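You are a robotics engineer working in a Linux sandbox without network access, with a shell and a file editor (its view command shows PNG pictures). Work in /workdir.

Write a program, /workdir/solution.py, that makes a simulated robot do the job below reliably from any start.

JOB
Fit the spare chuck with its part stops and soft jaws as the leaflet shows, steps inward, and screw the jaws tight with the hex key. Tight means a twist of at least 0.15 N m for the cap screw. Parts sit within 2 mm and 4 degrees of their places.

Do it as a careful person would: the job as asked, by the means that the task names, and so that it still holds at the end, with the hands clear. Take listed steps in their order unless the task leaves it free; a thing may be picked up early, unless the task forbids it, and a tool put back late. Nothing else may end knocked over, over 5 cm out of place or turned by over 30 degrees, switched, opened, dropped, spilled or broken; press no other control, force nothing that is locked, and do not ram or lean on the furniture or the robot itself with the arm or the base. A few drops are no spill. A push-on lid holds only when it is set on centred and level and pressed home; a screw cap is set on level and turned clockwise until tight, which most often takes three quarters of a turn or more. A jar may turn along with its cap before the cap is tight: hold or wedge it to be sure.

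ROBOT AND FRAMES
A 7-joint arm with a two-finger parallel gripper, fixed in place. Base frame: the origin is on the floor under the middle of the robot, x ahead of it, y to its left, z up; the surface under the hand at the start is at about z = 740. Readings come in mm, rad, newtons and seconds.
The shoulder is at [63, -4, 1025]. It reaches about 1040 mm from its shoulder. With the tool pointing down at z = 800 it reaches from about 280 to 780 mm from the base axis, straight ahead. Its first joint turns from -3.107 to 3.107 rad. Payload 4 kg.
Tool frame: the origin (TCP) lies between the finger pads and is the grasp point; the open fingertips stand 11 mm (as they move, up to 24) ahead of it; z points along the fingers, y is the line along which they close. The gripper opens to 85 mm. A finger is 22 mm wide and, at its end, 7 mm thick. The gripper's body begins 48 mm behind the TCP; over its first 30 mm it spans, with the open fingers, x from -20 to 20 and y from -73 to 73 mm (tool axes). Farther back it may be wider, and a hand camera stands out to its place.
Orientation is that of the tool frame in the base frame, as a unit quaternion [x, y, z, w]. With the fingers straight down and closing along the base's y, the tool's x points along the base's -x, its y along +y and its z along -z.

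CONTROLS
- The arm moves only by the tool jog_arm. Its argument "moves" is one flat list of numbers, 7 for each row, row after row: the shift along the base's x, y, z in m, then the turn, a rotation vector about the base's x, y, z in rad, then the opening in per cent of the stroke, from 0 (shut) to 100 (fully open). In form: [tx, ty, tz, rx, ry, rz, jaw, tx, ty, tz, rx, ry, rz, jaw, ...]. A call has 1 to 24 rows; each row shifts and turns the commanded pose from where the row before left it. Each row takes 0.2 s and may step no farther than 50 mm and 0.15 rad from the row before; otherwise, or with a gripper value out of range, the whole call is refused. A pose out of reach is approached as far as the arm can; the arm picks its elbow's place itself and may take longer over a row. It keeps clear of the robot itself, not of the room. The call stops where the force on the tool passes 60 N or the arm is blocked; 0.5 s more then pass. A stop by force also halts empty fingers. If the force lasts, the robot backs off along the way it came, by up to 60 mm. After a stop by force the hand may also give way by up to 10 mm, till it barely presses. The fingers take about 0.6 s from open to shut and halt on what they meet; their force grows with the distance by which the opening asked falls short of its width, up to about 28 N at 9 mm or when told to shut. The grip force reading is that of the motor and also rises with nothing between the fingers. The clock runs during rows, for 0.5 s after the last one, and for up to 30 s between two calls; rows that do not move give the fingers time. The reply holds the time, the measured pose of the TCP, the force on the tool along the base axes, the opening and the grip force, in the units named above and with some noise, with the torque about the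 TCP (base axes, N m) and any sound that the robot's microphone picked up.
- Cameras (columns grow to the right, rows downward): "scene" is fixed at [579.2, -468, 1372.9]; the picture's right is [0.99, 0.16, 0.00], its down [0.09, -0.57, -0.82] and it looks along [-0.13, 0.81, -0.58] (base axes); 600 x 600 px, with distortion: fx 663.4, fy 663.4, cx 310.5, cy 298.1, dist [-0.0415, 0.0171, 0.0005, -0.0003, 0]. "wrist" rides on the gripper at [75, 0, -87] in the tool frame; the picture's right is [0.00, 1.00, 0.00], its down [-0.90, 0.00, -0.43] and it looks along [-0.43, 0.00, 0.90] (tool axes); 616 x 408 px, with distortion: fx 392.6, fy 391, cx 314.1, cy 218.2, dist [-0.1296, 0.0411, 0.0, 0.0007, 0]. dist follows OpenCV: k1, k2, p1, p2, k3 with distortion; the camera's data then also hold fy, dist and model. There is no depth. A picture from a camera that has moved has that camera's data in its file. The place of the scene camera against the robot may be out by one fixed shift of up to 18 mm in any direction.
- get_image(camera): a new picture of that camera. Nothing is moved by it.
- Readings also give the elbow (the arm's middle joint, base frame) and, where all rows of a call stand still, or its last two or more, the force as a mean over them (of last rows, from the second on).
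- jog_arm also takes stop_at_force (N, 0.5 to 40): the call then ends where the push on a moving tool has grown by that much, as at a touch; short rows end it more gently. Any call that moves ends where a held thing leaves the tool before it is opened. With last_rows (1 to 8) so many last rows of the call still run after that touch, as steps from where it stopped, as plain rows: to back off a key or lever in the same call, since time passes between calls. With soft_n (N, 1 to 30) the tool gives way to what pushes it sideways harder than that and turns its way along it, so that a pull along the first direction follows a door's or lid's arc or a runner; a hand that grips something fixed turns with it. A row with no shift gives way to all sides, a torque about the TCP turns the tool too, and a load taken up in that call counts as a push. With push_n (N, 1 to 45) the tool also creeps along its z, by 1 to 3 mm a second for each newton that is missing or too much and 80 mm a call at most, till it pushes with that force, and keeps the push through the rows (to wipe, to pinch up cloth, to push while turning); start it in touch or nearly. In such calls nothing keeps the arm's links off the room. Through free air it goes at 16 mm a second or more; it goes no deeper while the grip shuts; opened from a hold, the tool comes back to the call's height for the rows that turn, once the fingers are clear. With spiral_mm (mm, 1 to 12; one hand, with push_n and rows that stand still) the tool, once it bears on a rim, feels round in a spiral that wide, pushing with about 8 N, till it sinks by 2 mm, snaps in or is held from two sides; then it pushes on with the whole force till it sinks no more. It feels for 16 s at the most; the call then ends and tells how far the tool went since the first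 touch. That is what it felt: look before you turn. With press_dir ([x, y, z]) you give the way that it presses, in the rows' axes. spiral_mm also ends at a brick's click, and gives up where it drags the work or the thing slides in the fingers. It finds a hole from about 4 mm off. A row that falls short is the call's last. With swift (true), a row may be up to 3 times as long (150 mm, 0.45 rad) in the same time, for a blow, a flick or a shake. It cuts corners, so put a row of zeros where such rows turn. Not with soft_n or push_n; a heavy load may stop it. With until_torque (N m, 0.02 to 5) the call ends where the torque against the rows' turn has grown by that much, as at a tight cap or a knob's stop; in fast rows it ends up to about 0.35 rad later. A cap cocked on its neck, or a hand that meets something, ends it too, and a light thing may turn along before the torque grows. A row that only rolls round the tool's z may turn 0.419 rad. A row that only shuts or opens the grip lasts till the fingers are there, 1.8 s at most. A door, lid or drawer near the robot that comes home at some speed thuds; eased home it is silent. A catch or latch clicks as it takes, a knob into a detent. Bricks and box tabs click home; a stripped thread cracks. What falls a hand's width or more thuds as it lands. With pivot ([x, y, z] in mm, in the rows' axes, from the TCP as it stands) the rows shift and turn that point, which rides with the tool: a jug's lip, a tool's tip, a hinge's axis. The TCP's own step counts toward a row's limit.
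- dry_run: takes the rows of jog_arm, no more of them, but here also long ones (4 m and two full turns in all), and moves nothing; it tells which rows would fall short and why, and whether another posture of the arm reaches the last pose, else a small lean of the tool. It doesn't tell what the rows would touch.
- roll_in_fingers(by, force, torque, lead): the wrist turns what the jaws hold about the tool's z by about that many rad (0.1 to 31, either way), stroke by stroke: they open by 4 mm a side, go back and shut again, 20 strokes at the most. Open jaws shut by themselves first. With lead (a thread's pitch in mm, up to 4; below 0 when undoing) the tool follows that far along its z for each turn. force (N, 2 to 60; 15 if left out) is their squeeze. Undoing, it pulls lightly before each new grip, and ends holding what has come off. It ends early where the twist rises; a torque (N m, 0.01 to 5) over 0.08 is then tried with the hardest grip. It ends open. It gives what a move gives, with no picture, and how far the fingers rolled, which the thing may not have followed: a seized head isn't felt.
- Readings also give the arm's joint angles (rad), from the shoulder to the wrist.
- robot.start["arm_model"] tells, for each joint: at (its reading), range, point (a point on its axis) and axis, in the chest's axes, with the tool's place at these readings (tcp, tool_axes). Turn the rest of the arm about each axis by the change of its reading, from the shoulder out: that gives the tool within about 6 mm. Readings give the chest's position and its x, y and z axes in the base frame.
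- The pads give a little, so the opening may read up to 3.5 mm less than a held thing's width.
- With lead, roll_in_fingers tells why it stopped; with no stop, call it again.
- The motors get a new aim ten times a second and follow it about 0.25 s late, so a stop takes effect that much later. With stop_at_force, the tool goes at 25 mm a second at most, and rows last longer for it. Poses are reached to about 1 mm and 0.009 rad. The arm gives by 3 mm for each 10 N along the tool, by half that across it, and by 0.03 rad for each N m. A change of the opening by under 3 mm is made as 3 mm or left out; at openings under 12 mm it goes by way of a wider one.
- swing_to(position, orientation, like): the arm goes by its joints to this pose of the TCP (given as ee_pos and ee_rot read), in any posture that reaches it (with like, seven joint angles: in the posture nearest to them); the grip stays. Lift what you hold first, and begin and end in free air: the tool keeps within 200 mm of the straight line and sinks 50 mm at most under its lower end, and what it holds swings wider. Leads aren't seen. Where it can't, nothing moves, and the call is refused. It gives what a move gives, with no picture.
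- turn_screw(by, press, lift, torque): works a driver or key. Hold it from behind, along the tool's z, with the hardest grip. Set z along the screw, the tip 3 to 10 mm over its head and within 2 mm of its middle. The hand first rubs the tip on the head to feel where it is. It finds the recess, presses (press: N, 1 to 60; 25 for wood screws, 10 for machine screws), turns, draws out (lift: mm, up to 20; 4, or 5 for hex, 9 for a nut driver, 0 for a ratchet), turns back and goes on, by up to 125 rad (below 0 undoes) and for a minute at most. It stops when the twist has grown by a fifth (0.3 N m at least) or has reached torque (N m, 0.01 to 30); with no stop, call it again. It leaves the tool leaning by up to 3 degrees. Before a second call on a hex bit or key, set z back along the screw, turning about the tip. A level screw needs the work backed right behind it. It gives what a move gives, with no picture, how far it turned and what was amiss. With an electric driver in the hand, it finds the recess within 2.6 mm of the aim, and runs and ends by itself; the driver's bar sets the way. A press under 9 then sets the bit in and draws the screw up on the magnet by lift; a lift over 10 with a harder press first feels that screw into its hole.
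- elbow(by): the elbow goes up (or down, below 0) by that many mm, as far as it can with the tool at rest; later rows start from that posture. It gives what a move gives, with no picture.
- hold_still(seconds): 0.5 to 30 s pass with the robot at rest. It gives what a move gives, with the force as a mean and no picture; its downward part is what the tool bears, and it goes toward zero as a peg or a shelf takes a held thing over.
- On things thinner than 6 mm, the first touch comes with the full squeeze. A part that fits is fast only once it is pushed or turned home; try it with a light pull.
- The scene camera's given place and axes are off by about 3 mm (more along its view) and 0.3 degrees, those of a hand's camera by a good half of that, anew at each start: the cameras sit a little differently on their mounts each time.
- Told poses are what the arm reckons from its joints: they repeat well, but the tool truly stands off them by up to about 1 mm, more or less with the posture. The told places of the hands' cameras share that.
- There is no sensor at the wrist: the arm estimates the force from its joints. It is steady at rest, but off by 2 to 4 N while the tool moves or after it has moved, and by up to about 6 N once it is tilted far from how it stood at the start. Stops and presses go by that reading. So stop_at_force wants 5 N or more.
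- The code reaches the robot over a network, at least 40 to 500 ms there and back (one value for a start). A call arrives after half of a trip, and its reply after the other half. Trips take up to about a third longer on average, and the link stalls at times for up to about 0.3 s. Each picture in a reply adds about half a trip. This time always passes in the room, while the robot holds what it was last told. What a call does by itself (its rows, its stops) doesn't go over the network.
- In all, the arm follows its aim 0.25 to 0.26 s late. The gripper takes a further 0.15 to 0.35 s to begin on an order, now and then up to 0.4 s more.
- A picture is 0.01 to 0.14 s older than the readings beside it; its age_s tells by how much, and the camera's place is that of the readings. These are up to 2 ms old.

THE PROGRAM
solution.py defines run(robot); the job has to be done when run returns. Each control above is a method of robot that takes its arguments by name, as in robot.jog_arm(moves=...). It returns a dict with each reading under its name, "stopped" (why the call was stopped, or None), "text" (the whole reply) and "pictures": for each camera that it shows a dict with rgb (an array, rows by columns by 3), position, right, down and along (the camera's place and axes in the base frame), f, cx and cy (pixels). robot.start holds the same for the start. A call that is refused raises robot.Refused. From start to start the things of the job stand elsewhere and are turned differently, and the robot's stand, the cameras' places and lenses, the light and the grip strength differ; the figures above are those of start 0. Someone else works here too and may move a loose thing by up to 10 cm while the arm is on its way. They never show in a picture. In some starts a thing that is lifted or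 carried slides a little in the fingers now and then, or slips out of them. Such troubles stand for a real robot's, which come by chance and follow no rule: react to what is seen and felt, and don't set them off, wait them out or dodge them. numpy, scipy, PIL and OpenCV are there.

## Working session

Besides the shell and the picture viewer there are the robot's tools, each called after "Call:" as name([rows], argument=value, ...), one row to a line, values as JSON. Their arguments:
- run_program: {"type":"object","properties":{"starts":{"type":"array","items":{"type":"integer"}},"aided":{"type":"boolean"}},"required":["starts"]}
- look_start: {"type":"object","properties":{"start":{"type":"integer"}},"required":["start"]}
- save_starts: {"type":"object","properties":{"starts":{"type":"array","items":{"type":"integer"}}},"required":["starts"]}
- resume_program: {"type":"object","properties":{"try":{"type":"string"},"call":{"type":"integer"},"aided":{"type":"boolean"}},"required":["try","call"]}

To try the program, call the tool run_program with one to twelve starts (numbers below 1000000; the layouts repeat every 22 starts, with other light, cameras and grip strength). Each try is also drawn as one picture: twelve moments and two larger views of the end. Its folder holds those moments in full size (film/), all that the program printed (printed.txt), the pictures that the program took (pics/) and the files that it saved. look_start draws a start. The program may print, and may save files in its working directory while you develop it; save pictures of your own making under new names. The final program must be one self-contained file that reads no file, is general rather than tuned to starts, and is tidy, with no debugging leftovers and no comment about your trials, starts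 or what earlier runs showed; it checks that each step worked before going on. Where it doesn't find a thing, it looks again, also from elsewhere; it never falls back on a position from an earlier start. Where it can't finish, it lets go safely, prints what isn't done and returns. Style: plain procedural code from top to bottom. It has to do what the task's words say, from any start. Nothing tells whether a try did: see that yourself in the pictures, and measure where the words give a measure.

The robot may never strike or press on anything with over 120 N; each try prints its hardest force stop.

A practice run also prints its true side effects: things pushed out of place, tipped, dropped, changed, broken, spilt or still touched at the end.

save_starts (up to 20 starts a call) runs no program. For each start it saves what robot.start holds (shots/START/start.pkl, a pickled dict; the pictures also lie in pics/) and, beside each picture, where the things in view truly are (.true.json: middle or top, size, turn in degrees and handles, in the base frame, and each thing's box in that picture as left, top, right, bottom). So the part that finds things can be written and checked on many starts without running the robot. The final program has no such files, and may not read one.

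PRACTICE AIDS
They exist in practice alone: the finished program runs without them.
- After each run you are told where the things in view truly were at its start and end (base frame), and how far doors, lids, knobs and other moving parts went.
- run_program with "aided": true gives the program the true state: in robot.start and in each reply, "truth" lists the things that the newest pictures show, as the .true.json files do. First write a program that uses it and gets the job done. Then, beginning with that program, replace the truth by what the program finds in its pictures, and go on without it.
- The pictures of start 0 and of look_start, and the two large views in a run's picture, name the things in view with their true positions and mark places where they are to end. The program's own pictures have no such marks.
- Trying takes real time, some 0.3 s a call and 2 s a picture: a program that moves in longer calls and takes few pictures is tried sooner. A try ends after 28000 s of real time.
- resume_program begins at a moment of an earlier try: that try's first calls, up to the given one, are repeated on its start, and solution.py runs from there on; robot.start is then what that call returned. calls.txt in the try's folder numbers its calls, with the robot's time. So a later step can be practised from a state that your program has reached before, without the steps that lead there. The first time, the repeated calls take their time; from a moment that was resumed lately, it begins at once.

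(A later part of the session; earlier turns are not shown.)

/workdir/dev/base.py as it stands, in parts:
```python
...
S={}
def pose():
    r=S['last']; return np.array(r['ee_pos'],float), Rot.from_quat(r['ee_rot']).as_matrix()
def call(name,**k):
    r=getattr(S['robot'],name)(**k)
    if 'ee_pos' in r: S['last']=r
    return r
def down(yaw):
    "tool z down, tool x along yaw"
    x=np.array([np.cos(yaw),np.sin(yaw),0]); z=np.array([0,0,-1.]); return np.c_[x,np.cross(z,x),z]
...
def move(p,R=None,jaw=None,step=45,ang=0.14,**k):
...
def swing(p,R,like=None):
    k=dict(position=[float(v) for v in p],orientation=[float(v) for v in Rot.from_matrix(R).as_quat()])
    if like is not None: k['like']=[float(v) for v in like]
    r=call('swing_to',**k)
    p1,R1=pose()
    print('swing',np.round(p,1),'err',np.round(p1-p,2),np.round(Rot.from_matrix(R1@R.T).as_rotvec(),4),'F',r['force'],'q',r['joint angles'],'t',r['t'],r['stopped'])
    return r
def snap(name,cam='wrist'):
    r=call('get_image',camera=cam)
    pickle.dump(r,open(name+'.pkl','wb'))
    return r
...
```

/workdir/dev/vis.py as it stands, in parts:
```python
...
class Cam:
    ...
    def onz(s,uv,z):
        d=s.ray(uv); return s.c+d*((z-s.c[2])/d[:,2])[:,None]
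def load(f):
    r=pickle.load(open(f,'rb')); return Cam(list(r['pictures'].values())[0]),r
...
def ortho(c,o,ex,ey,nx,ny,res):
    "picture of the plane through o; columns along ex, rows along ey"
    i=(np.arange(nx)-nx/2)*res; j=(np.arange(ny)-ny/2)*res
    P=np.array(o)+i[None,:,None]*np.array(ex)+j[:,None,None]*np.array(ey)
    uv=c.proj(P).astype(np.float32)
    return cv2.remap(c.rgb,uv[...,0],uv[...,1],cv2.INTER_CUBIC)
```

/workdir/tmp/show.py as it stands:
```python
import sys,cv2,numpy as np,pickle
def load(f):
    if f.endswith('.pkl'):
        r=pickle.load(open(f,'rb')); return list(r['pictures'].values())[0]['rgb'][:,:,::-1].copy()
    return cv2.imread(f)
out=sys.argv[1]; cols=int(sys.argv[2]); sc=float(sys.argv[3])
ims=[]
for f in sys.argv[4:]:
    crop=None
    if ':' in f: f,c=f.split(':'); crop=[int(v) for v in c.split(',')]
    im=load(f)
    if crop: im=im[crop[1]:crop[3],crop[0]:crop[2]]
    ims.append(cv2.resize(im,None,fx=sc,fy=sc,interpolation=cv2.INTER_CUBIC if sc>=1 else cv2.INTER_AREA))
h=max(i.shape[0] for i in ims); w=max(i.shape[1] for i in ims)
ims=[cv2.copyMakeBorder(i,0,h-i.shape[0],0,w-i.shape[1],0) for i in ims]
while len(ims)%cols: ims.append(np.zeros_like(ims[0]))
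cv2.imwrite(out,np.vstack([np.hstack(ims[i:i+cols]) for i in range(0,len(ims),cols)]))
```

```bash
cd /workdir; python3 -c "
import importlib
for m in ('torch','sklearn','numba','matplotlib','skimage','mujoco','jax'):
    try: importlib.import_module(m); print(m,'yes')
    except Exception as e: print(m,'no')
"; python3 - <<'E'
import sys; sys.path.insert(0,'dev')
from vis import *
d='runs/004_start0/'
c,r=load(d+'c0.pkl'); print(r.keys())
C=np.array([573.5,290.7,800]); a=np.arctan2(265.6-290.7,548.57-573.5); print(np.degrees(a))
a+=np.pi
ims=[]
for z in (806,):
  for i,k in ((0,0),(1,2),(3,0),(3,1),(4,2),(4,1)):
    c,r=load(d+f'c{i}.pkl')
    b=a+k*2*np.pi/3; ex=np.array([np.cos(b),np.sin(b),0]); ey=np.array([np.sin(b),-np.cos(b),0])
    o=C+ex*50; o[2]=z
    im=ortho(c,o,ex,ey,800,480,0.1)[:,:,::-1].copy()
    im=(255*(im/255.)**0.7).astype(np.uint8)
    for x in range(0,800,100): cv2.line(im,(x,0),(x,12),(0,0,255),1); cv2.putText(im,str(10+x//10),(x+2,25),0,0.5,(0,0,255),1)
    for y in range(40,480,100): cv2.line(im,(0,y),(12,y),(0,0,255),1)
    ims.append(im)
cv2.imwrite('tmp/a.png',np.vstack([np.hstack(ims[i:i+2]) for i in (0,2,4)]))
E
```

```text
torch no
sklearn no
numba no
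matplotlib no
skimage no
mujoco yes
jax no
dict_keys(['stopped', 'text', 'taken', 'truth', 'pictures'])
-134.8053119122541
```

View /workdir/tmp/a.png

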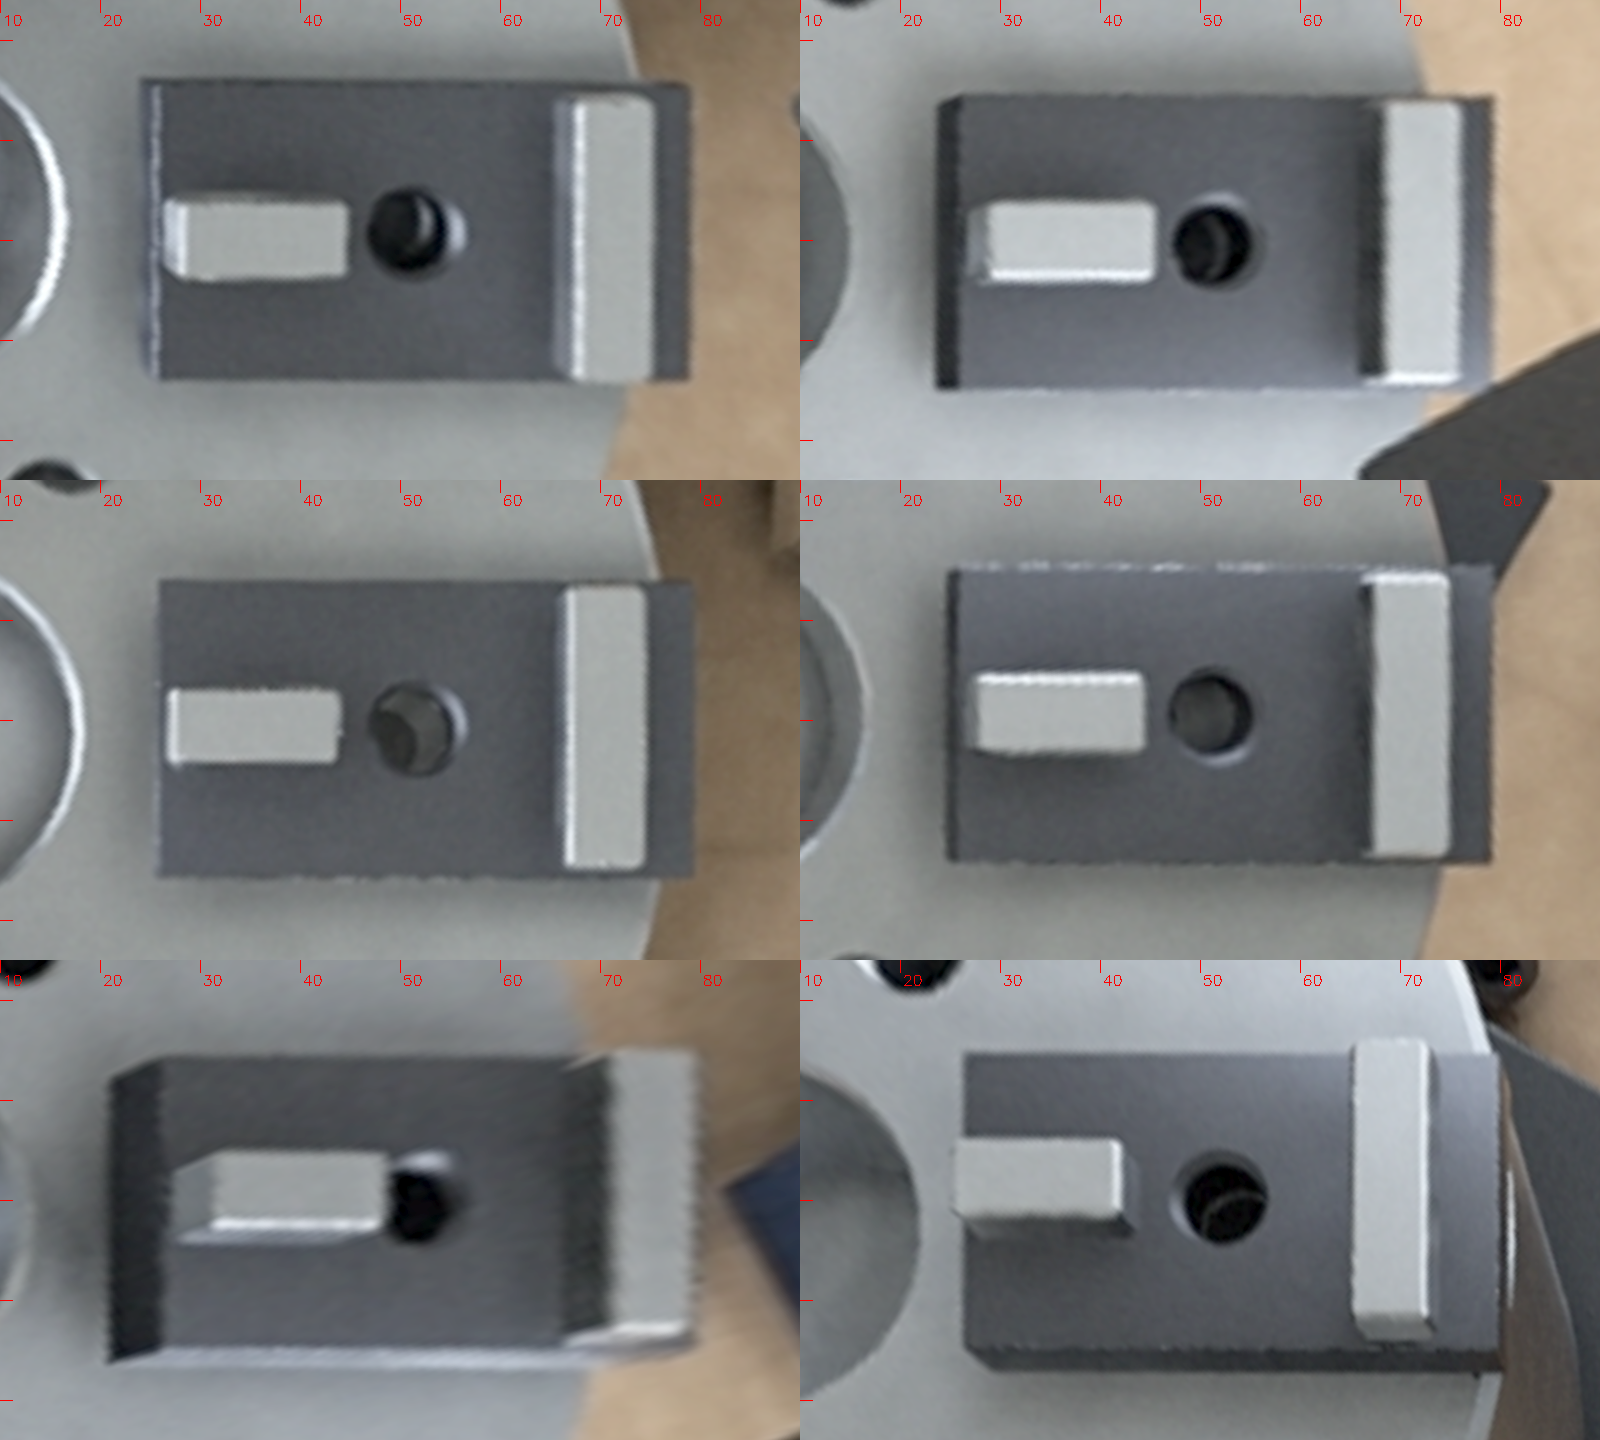

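```bash
cd /workdir; python3 - <<'E'
import sys; sys.path.insert(0,'dev')
from vis import *
d='runs/004_start0/'
def grid(im,res):
    im=(255*(im[:,:,::-1]/255.)**0.6).astype(np.uint8).copy(); h,w=im.shape[:2]; s=int(10/res)
    for k in range(-4,5):
        x=w//2+k*s; y=h//2+k*s
        cv2.line(im,(x,0),(x,h),(0,0,255),1) if 0<=x<w else 0
        cv2.line(im,(0,y),(w,y),(0,0,255),1) if 0<=y<h else 0
    return im
ims=[]
c=load(d+'p2.pkl')[0]; o=np.array([428,301,760.]); v=o-c.c; ex=np.cross(v,[0,0,1]); ex/=np.linalg.norm(ex)
ims.append(grid(ortho(c,o,ex,[0,0,-1],700,500,0.1),0.1))
a=np.radians(65); ex=np.array([np.cos(a),np.sin(a),0]); ey=np.array([np.sin(a),-np.cos(a),0])
c=load(d+'p0.pkl')[0]; ims.append(grid(ortho(c,[305,325,770],ex,ey,700,500,0.1),0.1))
c=load(d+'p1.pkl')[0]; ims.append(grid(ortho(c,np.array([305,325,760])+13*ey,ex,[0,0,-1],700,500,0.1),0.1))
c=load(d+'p3.pkl')[0]
u=c.onz([[170+(990-700)/2.5,100+(760-575)/2.5],[170+(1150-700)/2.5,100+(975-575)/2.5]],745); ex=u[1]-u[0]; ex/=np.linalg.norm(ex); print(u,np.degrees(np.arctan2(ex[1],ex[0])))
ims.append(grid(ortho(c,[572,44,745],ex,np.cross(ex,[0,0,1]),700,500,0.1),0.1))
cv2.imwrite('tmp/a.png',np.vstack([np.hstack(ims[i:i+2]) for i in (0,2)]))
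E
```

```text
[[589.56070617  54.02683206 745.        ]
 [553.21853526  29.36201722 745.        ]] -145.835927220314
```

View /workdir/tmp/a.png

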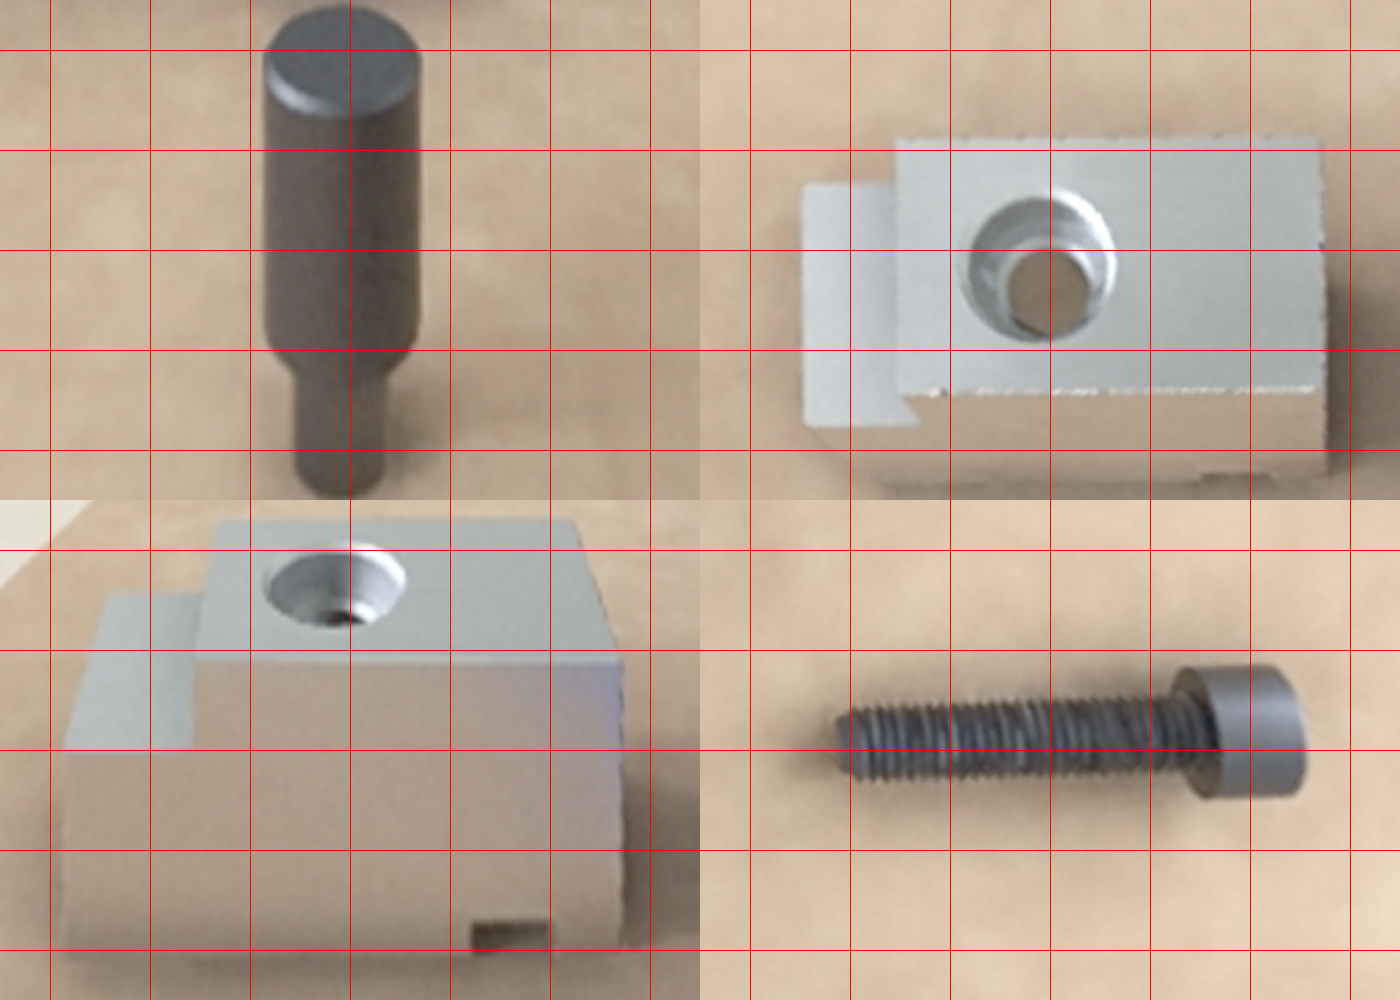

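```bash
cd /workdir; cat dev/base.py > solution.py; cat >> solution.py <<'E'
def rep(tag,r):
    print(tag,r['ee_pos'],'F',r['force'],'T',r['torque'],'w',r['gripper_width'],r['grip_force'],'t',r['t'],'|',r['stopped'],'|',[l for l in r['text'].split('\n') if l.split(':')[0] not in ('t','ee_pos','ee_rot','force','torque','gripper_width','grip_force','joint angles','elbow','chest position','chest axes',"joints allow a turn about the tool's z of")])
def grip(w):
    S['jaw']=w/85*100
    r=call('jog_arm',moves=[0,0,0,0,0,0,S['jaw']]); rep('grip',r); return r
def tr(name,near):
    r=call('get_image',camera='scene')
    for t in r['truth']:
        if t['name']==name and np.hypot(*(np.array(t['centre'])-near)[:2])<30: print('   TRUE',t)
def run(robot):
    S['robot']=robot; S['last']=robot.start; S['jaw']=100
    swing([520,-105,1040],down(np.radians(9.5)))
    snap('h0','scene'); move([520,-105,1040],down(np.radians(99.5))); snap('h1','scene')
    grip(30); snap('h2','scene'); move([520,-105,1040],down(np.radians(9.5)));move([520,-105,1040],down(np.radians(-80.5))); snap('h3','scene'); grip(85)
    C=np.array([573.5,290.7,800]); a0=np.radians(45.0)
    move([428,301,900],down(np.radians(30)))
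    for w in (85,60,40,30,20,14,0):
        grip(w); snap(f'f{w}')
    grip(45)
    # stop
    move([428,301,830]); snap('s0'); move([428,301,784]); snap('s1'); grip(0); snap('s2')
    move([428,301,900]); snap('s3')
    h=C+35.3*np.array([np.cos(a0+np.pi),np.sin(a0+np.pi),0])
    move(h+[0,0,100]); move(h+[0,0,50]); snap('s4')
    r=move(h+[0,0,25],step=3,stop_at_force=8); rep('ins',r); snap('s5'); tr('part stop',h)
    grip(35); move(h+[0,0,100]); tr('part stop',h)
    # jaw
    grip(55)
    move([305,325,900],down(np.radians(65))); move([305,325,830]); snap('j0'); move([305,325,775]); snap('j1'); grip(0); snap('j2')
    move([305,325,900]); snap('j3')
    h=C+52.5*np.array([np.cos(a0),np.sin(a0),0])
    move(h+[0,0,100],down(a0)); move(h+[0,0,52]); snap('j4')
    r=move(h+[0,0,35],step=3,stop_at_force=8); rep('ins',r); snap('j5'); tr('soft jaw',h)
    grip(45); move(h+[0,0,110]); tr('soft jaw',h); snap('j6')
    # screw
    b=np.radians(34.2); u=np.array([np.cos(b),np.sin(b),0]); head=np.array([571.3,41.7,746.5])-17.5*u
    R=down(b)@Rot.from_rotvec([0,np.radians(45),0]).as_matrix()
    print('z',R[:,2],'x',R[:,0])
    corner=np.array([-11,0,24.]); p=np.array([head[0],head[1],741.5])-R@corner
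    grip(35)
    move(p+[0,0,150],R); move(p+[0,0,50]); snap('w0'); move(p,step=10); snap('w1'); grip(0); snap('w2'); snap('w2s','scene')
    p1,R1=pose(); tipT=R1.T@(head+39*u+[0,0,-3]-p1); axT=R1.T@(np.array([u[0],u[1],-0.075])); axT/=np.linalg.norm(axT); print('tipT',tipT,axT)
    move(p+[0,0,170]); snap('w3')
    beta=np.arctan2(axT[0],axT[2])
    R=down(np.radians(27+180))@Rot.from_rotvec([0,-beta,0]).as_matrix(); print(R@axT)
    R=down(np.radians(27))@Rot.from_rotvec([0,-beta,0]).as_matrix(); print(R@axT,R[:,2])
    R=down(np.radians(27+110))@Rot.from_rotvec([0,-beta,0]).as_matrix(); print(R@axT,R[:,2])
    top=h+[0,0,36]
    move(top+[0,0,60]-R@tipT,R); snap('w4'); move(top+[0,0,5]-R@tipT); snap('w5'); snap('w5s','scene'); tr('cap screw',h)
    r=move(top+[0,0,-30]-R@tipT,step=3,stop_at_force=6); rep('ins',r); snap('w6'); tr('cap screw',h)
    grip(30); p1,R1=pose(); move(p1-R1[:,2]*60); tr('cap screw',h); snap('w7')
E
```

```text
(no output)
```

Call:
run_program(starts=[0], aided=true)

```text
start 0: the program ran to its end; ended at 105 s after 87 calls; force stops 0; side effects: none; picture: runs/005_start0/film.png
truly, at the start (base frame, mm): part stop middle [428.0, 301.0, 760.0], turned -2.0 degrees; soft jaw middle [418.0, 507.0, 755.0], turned -5.0 degrees; part stop middle [461.0, 181.0, 760.0], turned 134.0 degrees; soft jaw middle [305.0, 325.0, 755.0], turned 65.0 degrees; part stop middle [488.0, 407.0, 760.0], turned 87.0 degrees; soft jaw middle [622.0, 421.0, 755.0], turned 132.0 degrees; cap screw middle [572.0, 44.0, 745.0], turned -33.0 degrees; cap screw middle [720.0, 164.0, 745.0], turned 86.0 degrees; cap screw middle [489.0, 213.0, 745.0], turned -165.0 degrees; stop block middle [332.0, 403.0, 751.0], turned -45.0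 degrees; hex key middle [782.0, 270.0, 793.0], turned -33.0 degrees; key block middle [782.0, 270.0, 763.0], turned -33.0 degrees
truly, at the end (base frame, mm): part stop middle [548.0, 266.0, 808.0], turned -2.0 degrees; soft jaw middle [418.0, 507.0, 755.0], turned -5.0 degrees; part stop middle [461.0, 181.0, 760.0], turned 134.0 degrees; soft jaw middle [275.0, 297.0, 755.0], turned 64.0 degrees; part stop middle [488.0, 407.0, 760.0], turned 87.0 degrees; soft jaw middle [622.0, 421.0, 755.0], turned 132.0 degrees; cap screw middle [610.0, 327.0, 826.0], turned 113.0 degrees; cap screw middle [720.0, 164.0, 745.0], turned 86.0 degrees; cap screw middle [489.0, 213.0, 745.0], turned -165.0 degrees; hex key middle [782.0, 270.0, 793.0], turned -33.0 degrees; leaflet middle [747.0, 568.0, 873.0], turned -53.0 degrees; key block middle [782.0, 270.0, 763.0], turned -33.0 degrees; stop block middle [332.0, 403.0, 751.0], turned -45.0 degrees; screw block middle [686.0, 50.0, 753.0], turned -45.0 degrees
 83.3
move [549.2  26.7 766.2] err [-0.22 -0.3   1.05] [ 0.0005  0.001  -0.0023] F [1.7, -1.3, 2.6] w 35.5 q [-1.054, 1.386, -1.182, 2.244, -0.719, -0.593, 2.046] t 85.4
grip [549.2, 26.4, 767.2] F [1.8, -1.4, 2.8] T [0.03, 0.47, 0.13] w 12.7 28.0 t 87.1 | None | ['mean force: [1.78, -1.34, 2.79]']
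tipT [17.65148451 -0.29593772 50.89741486] [ 0.65523726 -0.00161316  0.75542142]
move [549.2  26.7 936.2] err [-0.32  0.3   0.35] [0. 0. 0.] F [2.2, -0.1, -0.8] w 12.7 q [-0.923, 0.51, -0.831, 2.175, -1.29, 0.206, 2.091] t 90.3
[ 7.32357630e-04 -1.43733278e-03 -9.99998699e-01]
[-7.32357630e-04  1.43733278e-03 -9.99998699e-01] [-0.58382144 -0.29747188 -0.75542241]
[-0.00110017 -0.00117979 -0.9999987 ] [ 0.47921082 -0.44687132 -0.75542241]
move [596.2 341.7 946. ] err [ 0.61  0.51 -0.51] [-0.0004  0.0059  0.0021] F [1.7, -1.0, 1.4] w 12.7 q [0.995, 0.883, 0.244, 1.063, 0.55, 1.271, 1.377] t 94.7
move [596.2 341.7 891. ] err [-0.49 -0.09  0.39] [ 0.0022 -0.0029  0.0033] F [0.7, 0.3, 2.4] w 12.7 q [1.002, 0.942, 0.244, 1.131, 0.564, 1.173, 1.297] t 96.2
   TRUE {'name': 'cap screw', 'centre': [610.0, 327.0, 861.0], 'size': [13.0, 13.0, 43.0], 'yaw': 122.0, 'tilt': 3, 'foot_top_z': [839.0, 883.0]}
STOPPED stopped in row 12: the force on the tool changed by as much as was asked; the commanded pose now lies on the row's line, as far along as the tool got
move [596.2 341.7 856. ] err [-0.19 -1.09  2.89] [-0.0017  0.0007 -0.0006] F [-0.3, 1.1, 1.1] w 12.7 q [1.002, 0.983, 0.244, 1.157, 0.572, 1.119, 1.251] t 100.8
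ins [596.0, 340.6, 858.9] F [-0.3, 1.1, 1.1] T [0.1, 0.05, -0.19] w 12.7 28.3 t 100.8 | stopped in row 12: the force on the tool changed by as much as was asked; the commanded pose now lies on the row's line, as far along as the tool got | ["stopped in row 12: the force on the tool changed by as much as was asked; the commanded pose now lies on the row's line, as far along as the tool got"]
   TRUE {'name': 'cap screw', 'centre': [610.0, 327.0, 827.0], 'size': [13.0, 13.0, 43.0], 'yaw': 118.0, 'tilt': 0, 'foot_top_z': [806.0, 849.0]}
grip [596.6, 341.6, 858.0] F [0.3, 1.4, 1.1] T [0.01, 0.14, -0.1] w 29.5 0.1 t 102.9 | None | ['mean force: [0.31, 0.99, 1.17]']
move [567.9 368.3 903.4] err [-0.49 -0.37  0.17] [ 0.0017 -0.0007  0.0006] F [1.7, 0.5, 0.0] w 29.5 q [1.054, 0.934, 0.229, 1.101, 0.559, 1.243, 1.269] t 104.0
   TRUE {'name': 'cap screw', 'centre': [610.0, 327.0, 826.0], 'size': [13.0, 13.0, 43.0], 'yaw': 113.0, 'tilt': 0, 'foot_top_z': [804.0, 847.0]}
```

```bash
cd /workdir; d=runs/005_start0; grep -v '^move' $d/printed.txt | cut -c1-210 | head -40; python3 tmp/show.py tmp/a.png 4 1.3 $d/h0.pkl:150,0,470,460 $d/h1.pkl:150,0,470,460 $d/h2.pkl:150,0,470,460 $d/h3.pkl:150,0,470,460;  python3 tmp/show.py tmp/b.png 3 1 $d/s1.pkl $d/s2.pkl $d/s4.pkl $d/j0.pkl $d/w0.pkl $d/w1.pkl $d/w2.pkl $d/w4.pkl $d/w5.pkl
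```

```text
swing [ 520 -105 1040] err [-0.2 -0.2  0.4] [0.0038 0.0023 0.0023] F [1.8, 0.6, 0.9] q [0.147, 0.431, 0.59, 1.384, -0.241, 1.401, 0.609] t 6.2 None
grip [520.0, -104.9, 1040.4] F [1.0, -0.2, 0.5] T [-0.02, 0.04, 0.0] w 30.5 0.1 t 11.6 | None | ['mean force: [0.95, -0.16, 0.53]']
grip [519.8, -104.9, 1040.1] F [1.1, -0.7, 0.0] T [0.13, 0.06, -0.01] w 85.2 0.0 t 20.4 | None | ['mean force: [1.12, -0.76, 0.1]']
grip [427.2, 301.3, 899.4] F [0.5, -1.4, 0.5] T [0.17, -0.03, -0.06] w 85.2 0.1 t 26.4 | None | ['mean force: [-0.24, -1.73, 0.23]']
grip [427.3, 301.2, 899.4] F [0.6, -1.4, 0.5] T [0.17, -0.02, -0.07] w 60.0 0.0 t 28.3 | None | ['mean force: [0.57, -1.38, 0.46]']
grip [427.3, 301.2, 899.4] F [0.5, -1.4, 0.5] T [0.16, -0.03, -0.06] w 40.1 0.0 t 30.1 | None | ['mean force: [0.57, -1.39, 0.47]']
grip [427.3, 301.2, 899.4] F [0.5, -1.3, 0.5] T [0.16, -0.03, -0.06] w 30.0 0.0 t 31.8 | None | ['mean force: [0.55, -1.38, 0.49]']
grip [427.3, 301.2, 899.4] F [0.6, -1.3, 0.5] T [0.16, -0.03, -0.07] w 19.9 0.0 t 33.5 | None | ['mean force: [0.54, -1.36, 0.51]']
grip [427.3, 301.2, 899.4] F [0.5, -1.4, 0.5] T [0.18, -0.03, -0.07] w 13.9 0.0 t 35.2 | None | ['mean force: [0.54, -1.38, 0.52]']
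grip [427.3, 301.2, 899.4] F [0.5, -1.4, 0.6] T [0.18, -0.03, -0.06] w 0.0 22.0 t 37.0 | None | ['mean force: [0.55, -1.38, 0.53]']
grip [427.3, 301.2, 899.4] F [0.6, -1.4, 0.6] T [0.15, -0.01, -0.06] w 45.6 0.1 t 38.7 | None | ['mean force: [0.57, -1.4, 0.53]']
grip [427.9, 300.9, 784.6] F [-0.5, 0.4, 2.6] T [-0.03, -0.17, 0.01] w 15.6 28.0 t 43.6 | None | ['mean force: [-0.42, 0.38, 2.55]']
STOPPED stopped in row 9: the force on the tool changed by as much as was asked; the commanded pose now lies on the row's line, as far along as the tool got
ins [547.5, 265.1, 832.5] F [1.4, -1.6, 0.8] T [0.0, 0.13, 0.05] w 15.6 27.6 t 51.6 | stopped in row 9: the force on the tool changed by as much as was asked; the commanded pose now lies on the row's line, as f
   TRUE {'name': 'part stop', 'centre': [548.0, 266.0, 809.0], 'size': [16.0, 16.0, 41.0], 'yaw': -2.0, 'tilt': 0, 'foot_top_z': [788.0, 829.0]}
grip [547.4, 266.2, 832.6] F [0.7, -1.3, -0.1] T [0.29, 0.0, 0.02] w 34.8 0.0 t 53.7 | None | ['mean force: [0.9, -1.35, 0.23]']
   TRUE {'name': 'part stop', 'centre': [548.0, 266.0, 808.0], 'size': [16.0, 16.0, 41.0], 'yaw': -2.0, 'tilt': 0, 'foot_top_z': [788.0, 829.0]}
grip [548.6, 265.1, 899.6] F [0.9, -1.3, 0.7] T [0.15, 0.09, -0.06] w 55.7 0.1 t 56.7 | None | ['mean force: [0.87, -1.25, 0.67]']
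grip [305.0, 325.1, 775.3] F [-0.6, 0.2, 1.8] T [0.02, -0.23, -0.12] w 25.9 28.2 t 64.2 | None | ['mean force: [-0.56, 0.13, 1.74]']
STOPPED stopped in row 3: the held thing left the tool; the commanded pose is now the measured one
ins [611.0, 328.3, 836.1] F [1.8, 0.4, 1.8] T [-0.16, 0.33, -0.02] w 0.0 22.0 t 72.3 | None | []
grip [611.0, 328.2, 836.1] F [1.8, 0.1, 1.6] T [-0.12, 0.32, -0.03] w 45.6 0.0 t 74.6 | None | ['mean force: [1.77, 0.23, 1.66]']
z [ 0.58483428  0.39745297 -0.70710678] x [0.58483428 0.39745297 0.70710678]
grip [610.1, 327.8, 909.4] F [0.9, -0.3, -0.2] T [0.15, -0.05, -0.04] w 35.5 0.1 t 77.9 | None | ['mean force: [0.9, -0.34, -0.2]']
grip [549.2, 26.4, 767.2] F [1.8, -1.4, 2.8] T [0.03, 0.47, 0.13] w 12.7 28.0 t 87.1 | None | ['mean force: [1.78, -1.34, 2.79]']
tipT [17.65148451 -0.29593772 50.89741486] [ 0.65523726 -0.00161316  0.75542142]
[ 7.32357630e-04 -1.43733278e-03 -9.99998699e-01]
[-7.32357630e-04  1.43733278e-03 -9.99998699e-01] [-0.58382144 -0.29747188 -0.75542241]
[-0.00110017 -0.00117979 -0.9999987 ] [ 0.47921082 -0.44687132 -0.75542241]
   TRUE {'name': 'cap screw', 'centre': [610.0, 327.0, 861.0], 'size': [13.0, 13.0, 43.0], 'yaw': 122.0, 'tilt': 3, 'foot_top_z': [839.0, 883.0]}
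STOPPED stopped in row 12: the force on the tool changed by as much as was asked; the commanded pose now lies on the row's line, as far along as the tool got
ins [596.0, 340.6, 858.9] F [-0.3, 1.1, 1.1] T [0.1, 0.05, -0.19] w 12.7 28.3 t 100.8 | stopped in row 12: the force on the tool changed by as much as was asked; the commanded pose now lies on the row's line, a
   TRUE {'name': 'cap screw', 'centre': [610.0, 327.0, 827.0], 'size': [13.0, 13.0, 43.0], 'yaw': 118.0, 'tilt': 0, 'foot_top_z': [806.0, 849.0]}
grip [596.6, 341.6, 858.0] F [0.3, 1.4, 1.1] T [0.01, 0.14, -0.1] w 29.5 0.1 t 102.9 | None | ['mean force: [0.31, 0.99, 1.17]']
   TRUE {'name': 'cap screw', 'centre': [610.0, 327.0, 826.0], 'size': [13.0, 13.0, 43.0], 'yaw': 113.0, 'tilt': 0, 'foot_top_z': [804.0, 847.0]}
```

View /workdir/tmp/a.png

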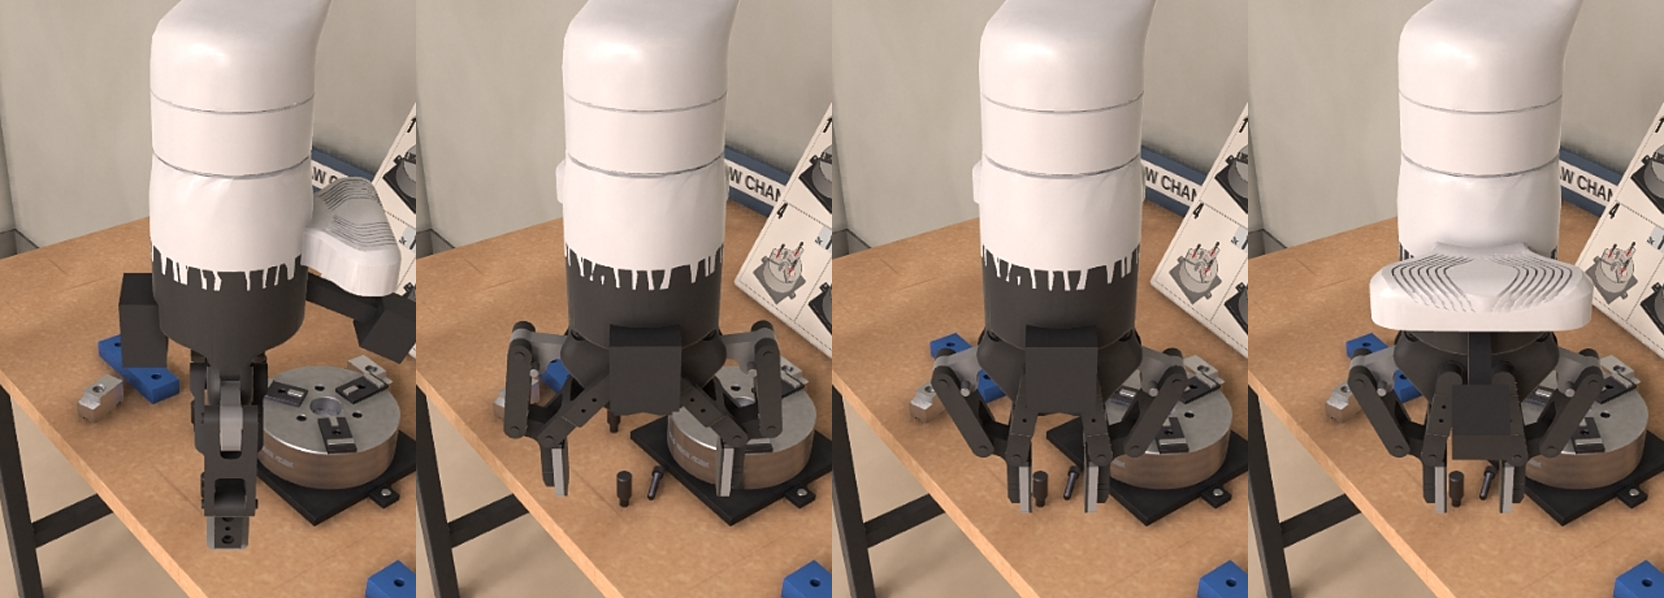

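View /workdir/tmp/b.png

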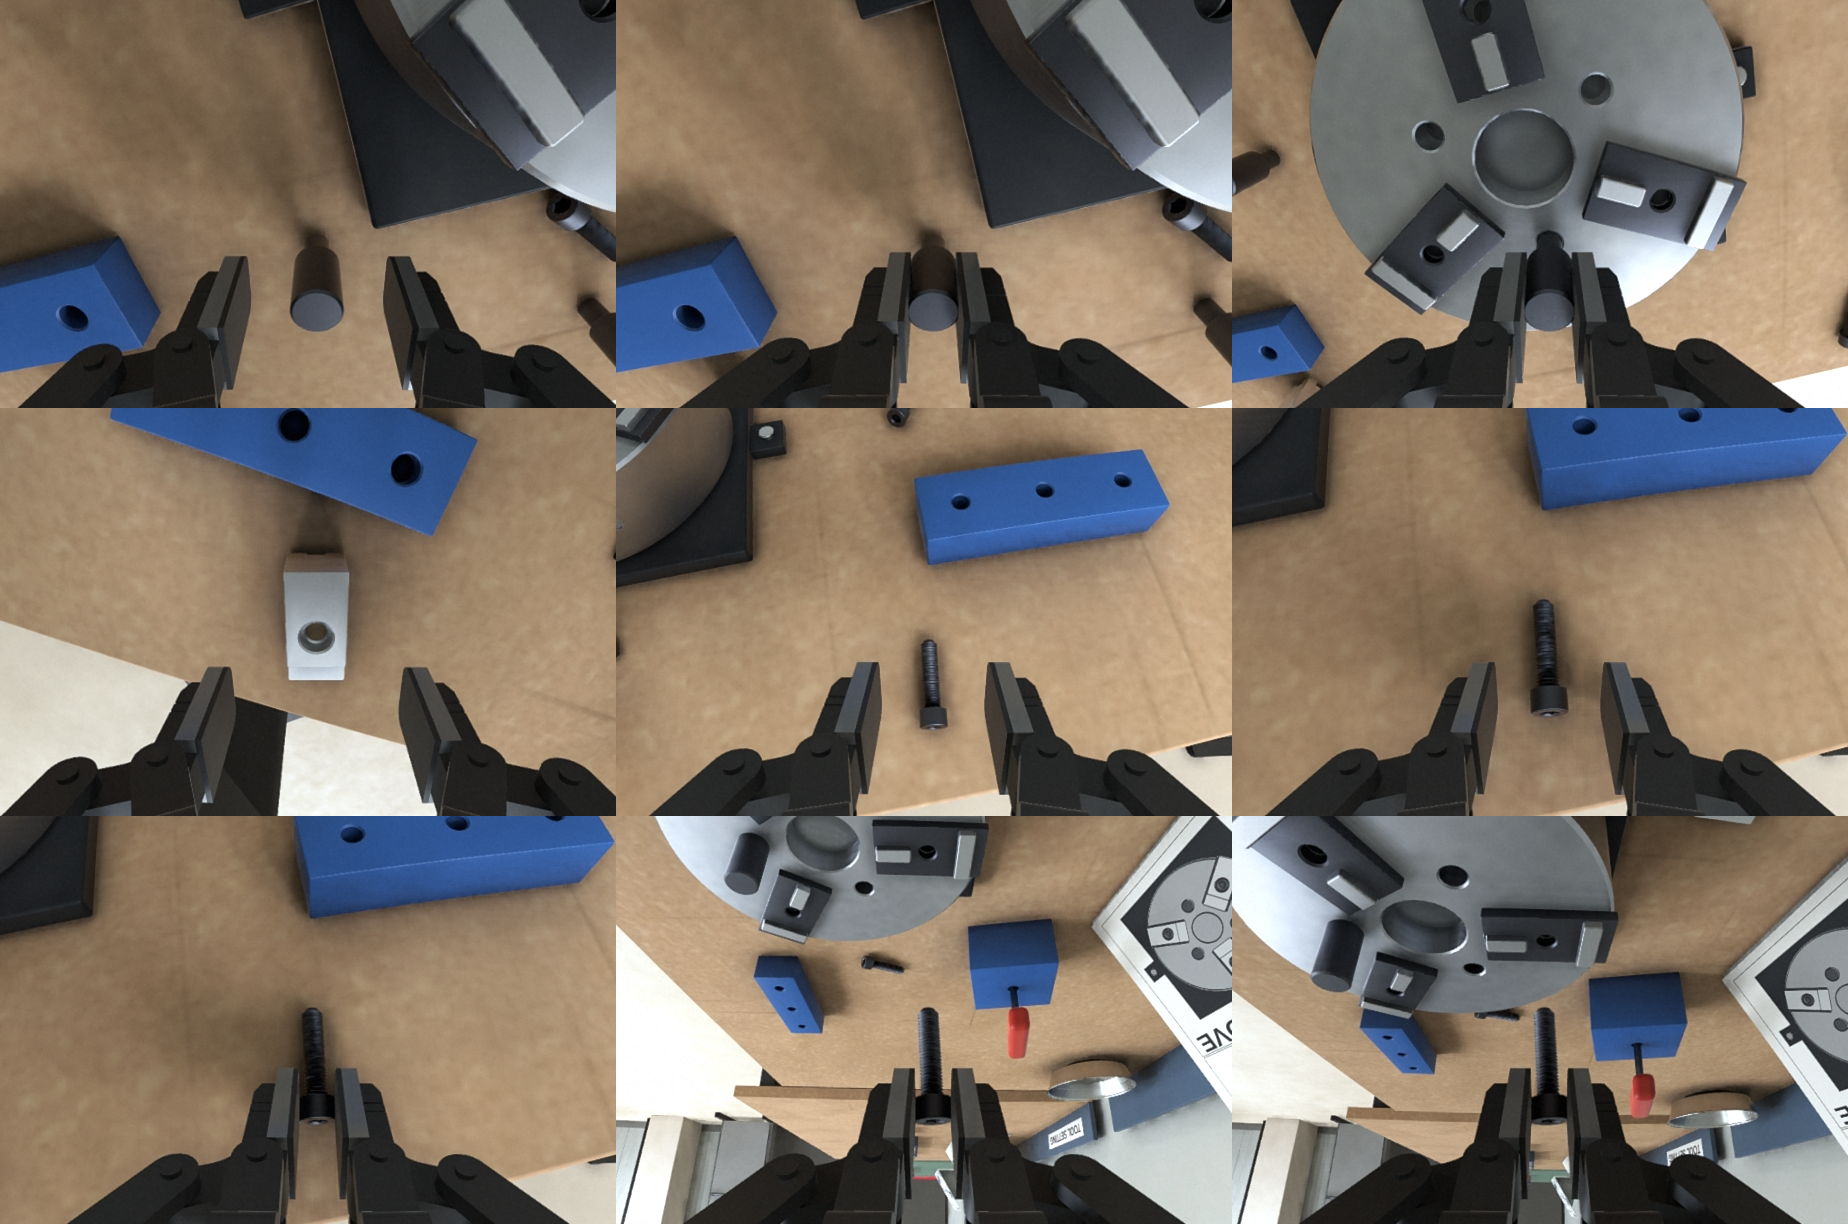

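```bash
cd /workdir; d=runs/005_start0; grep -n -B4 -A3 'held thing left' $d/printed.txt | cut -c1-220; python3 tmp/show.py tmp/b.png 3 0.8 $d/j1.pkl $d/j2.pkl $d/j3.pkl; python3 - <<'E'
import sys; sys.path.insert(0,'dev')
from vis import *
d='runs/005_start0/'
for n in ('j1','j2','j3'):
    print([t for t in load(d+n+'.pkl')[1]['truth'] if t['name']=='soft jaw' and t['centre'][0]<350])
ims=[]
for n,yaw in (('h0',9.5),('h1',99.5),('h2',99.5)):
    c=load(d+n+'.pkl')[0]; a=np.radians(9.5)
    im=ortho(c,[520,-105,1040+70],[np.cos(a),np.sin(a),0],[0,0,-1],480,560,0.5)[:,:,::-1]
    im=(255*(im/255.)**0.6).astype(np.uint8).copy()
    for k in range(-6,7):
        cv2.line(im,(240+40*k,0),(240+40*k,560),(0,0,255) if k else (255,0,0),1)
    for k in range(-3,11):
        cv2.line(im,(0,420-40*k),(480,420-40*k),(0,0,255) if k else (255,0,0),1)
    ims.append(im)
cv2.imwrite('tmp/a.png',np.hstack(ims))
E
```

```text
30-move [305 325 900] err [-0.7  0.9  0.9] [ 0.0049 -0.004   0.0044] F [1.1, 0.3, 0.0] w 55.7 q [1.051, 0.401, 0.171, 1.869, -0.086, 0.873, 0.3] t 58.8
31-move [305 325 830] err [ 0.9 -0.3 -0.3] [-0.0038  0.0023 -0.0028] F [-0.5, 0.1, 0.4] w 55.7 q [1.019, 0.532, 0.14, 1.951, -0.115, 0.665, 0.328] t 60.0
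32-move [305 325 775] err [-0.3  0.  -0.2] [-0.     -0.      0.0028] F [-0.4, 0.0, 2.0] w 55.7 q [1.019, 0.651, 0.138, 1.991, -0.173, 0.51, 0.379] t 61.5
33-grip [305.0, 325.1, 775.3] F [-0.6, 0.2, 1.8] T [0.02, -0.23, -0.12] w 25.9 28.2 t 64.2 | None | ['mean force: [-0.56, 0.13, 1.74]']
34:STOPPED stopped in row 3: the held thing left the tool; the commanded pose is now the measured one
35-move [305 325 900] err [ 0.3  0.2 -0.6] [-0.      0.     -0.0028] F [-0.8, -1.9, 0.7] w 0.0 q [1.054, 0.405, 0.18, 1.871, -0.093, 0.871, 0.307] t 66.2
36-move [610.6 327.8 900. ] err [ 0.28 -0.22  0.2 ] [0.0018 0.0008 0.0005] F [-0.2, -0.9, -0.4] w 0.0 q [0.639, 0.923, 0.278, 0.885, -0.225, 1.36, 0.367] t 68.8
37-move [610.6 327.8 852. ] err [-0.42  0.08 -0.6 ] [-0.0026  0.0011  0.    ] F [2.3, 0.5, 2.0] w 0.0 q [0.641, 0.965, 0.264, 0.956, -0.229, 1.246, 0.374] t 69.9
[{'name': 'soft jaw', 'centre': [305.0, 325.0, 755.0], 'size': [56.0, 26.0, 30.0], 'yaw': 65.0, 'tilt': 0, 'foot_top_z': [740.0, 770.0]}]
[{'name': 'soft jaw', 'centre': [305.0, 325.0, 755.0], 'size': [56.0, 26.0, 30.0], 'yaw': 65.0, 'tilt': 0, 'foot_top_z': [740.0, 770.0]}]
[{'name': 'soft jaw', 'centre': [275.0, 297.0, 755.0], 'size': [56.0, 26.0, 30.0], 'yaw': 64.0, 'tilt': 0, 'foot_top_z': [740.0, 770.0]}]
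```

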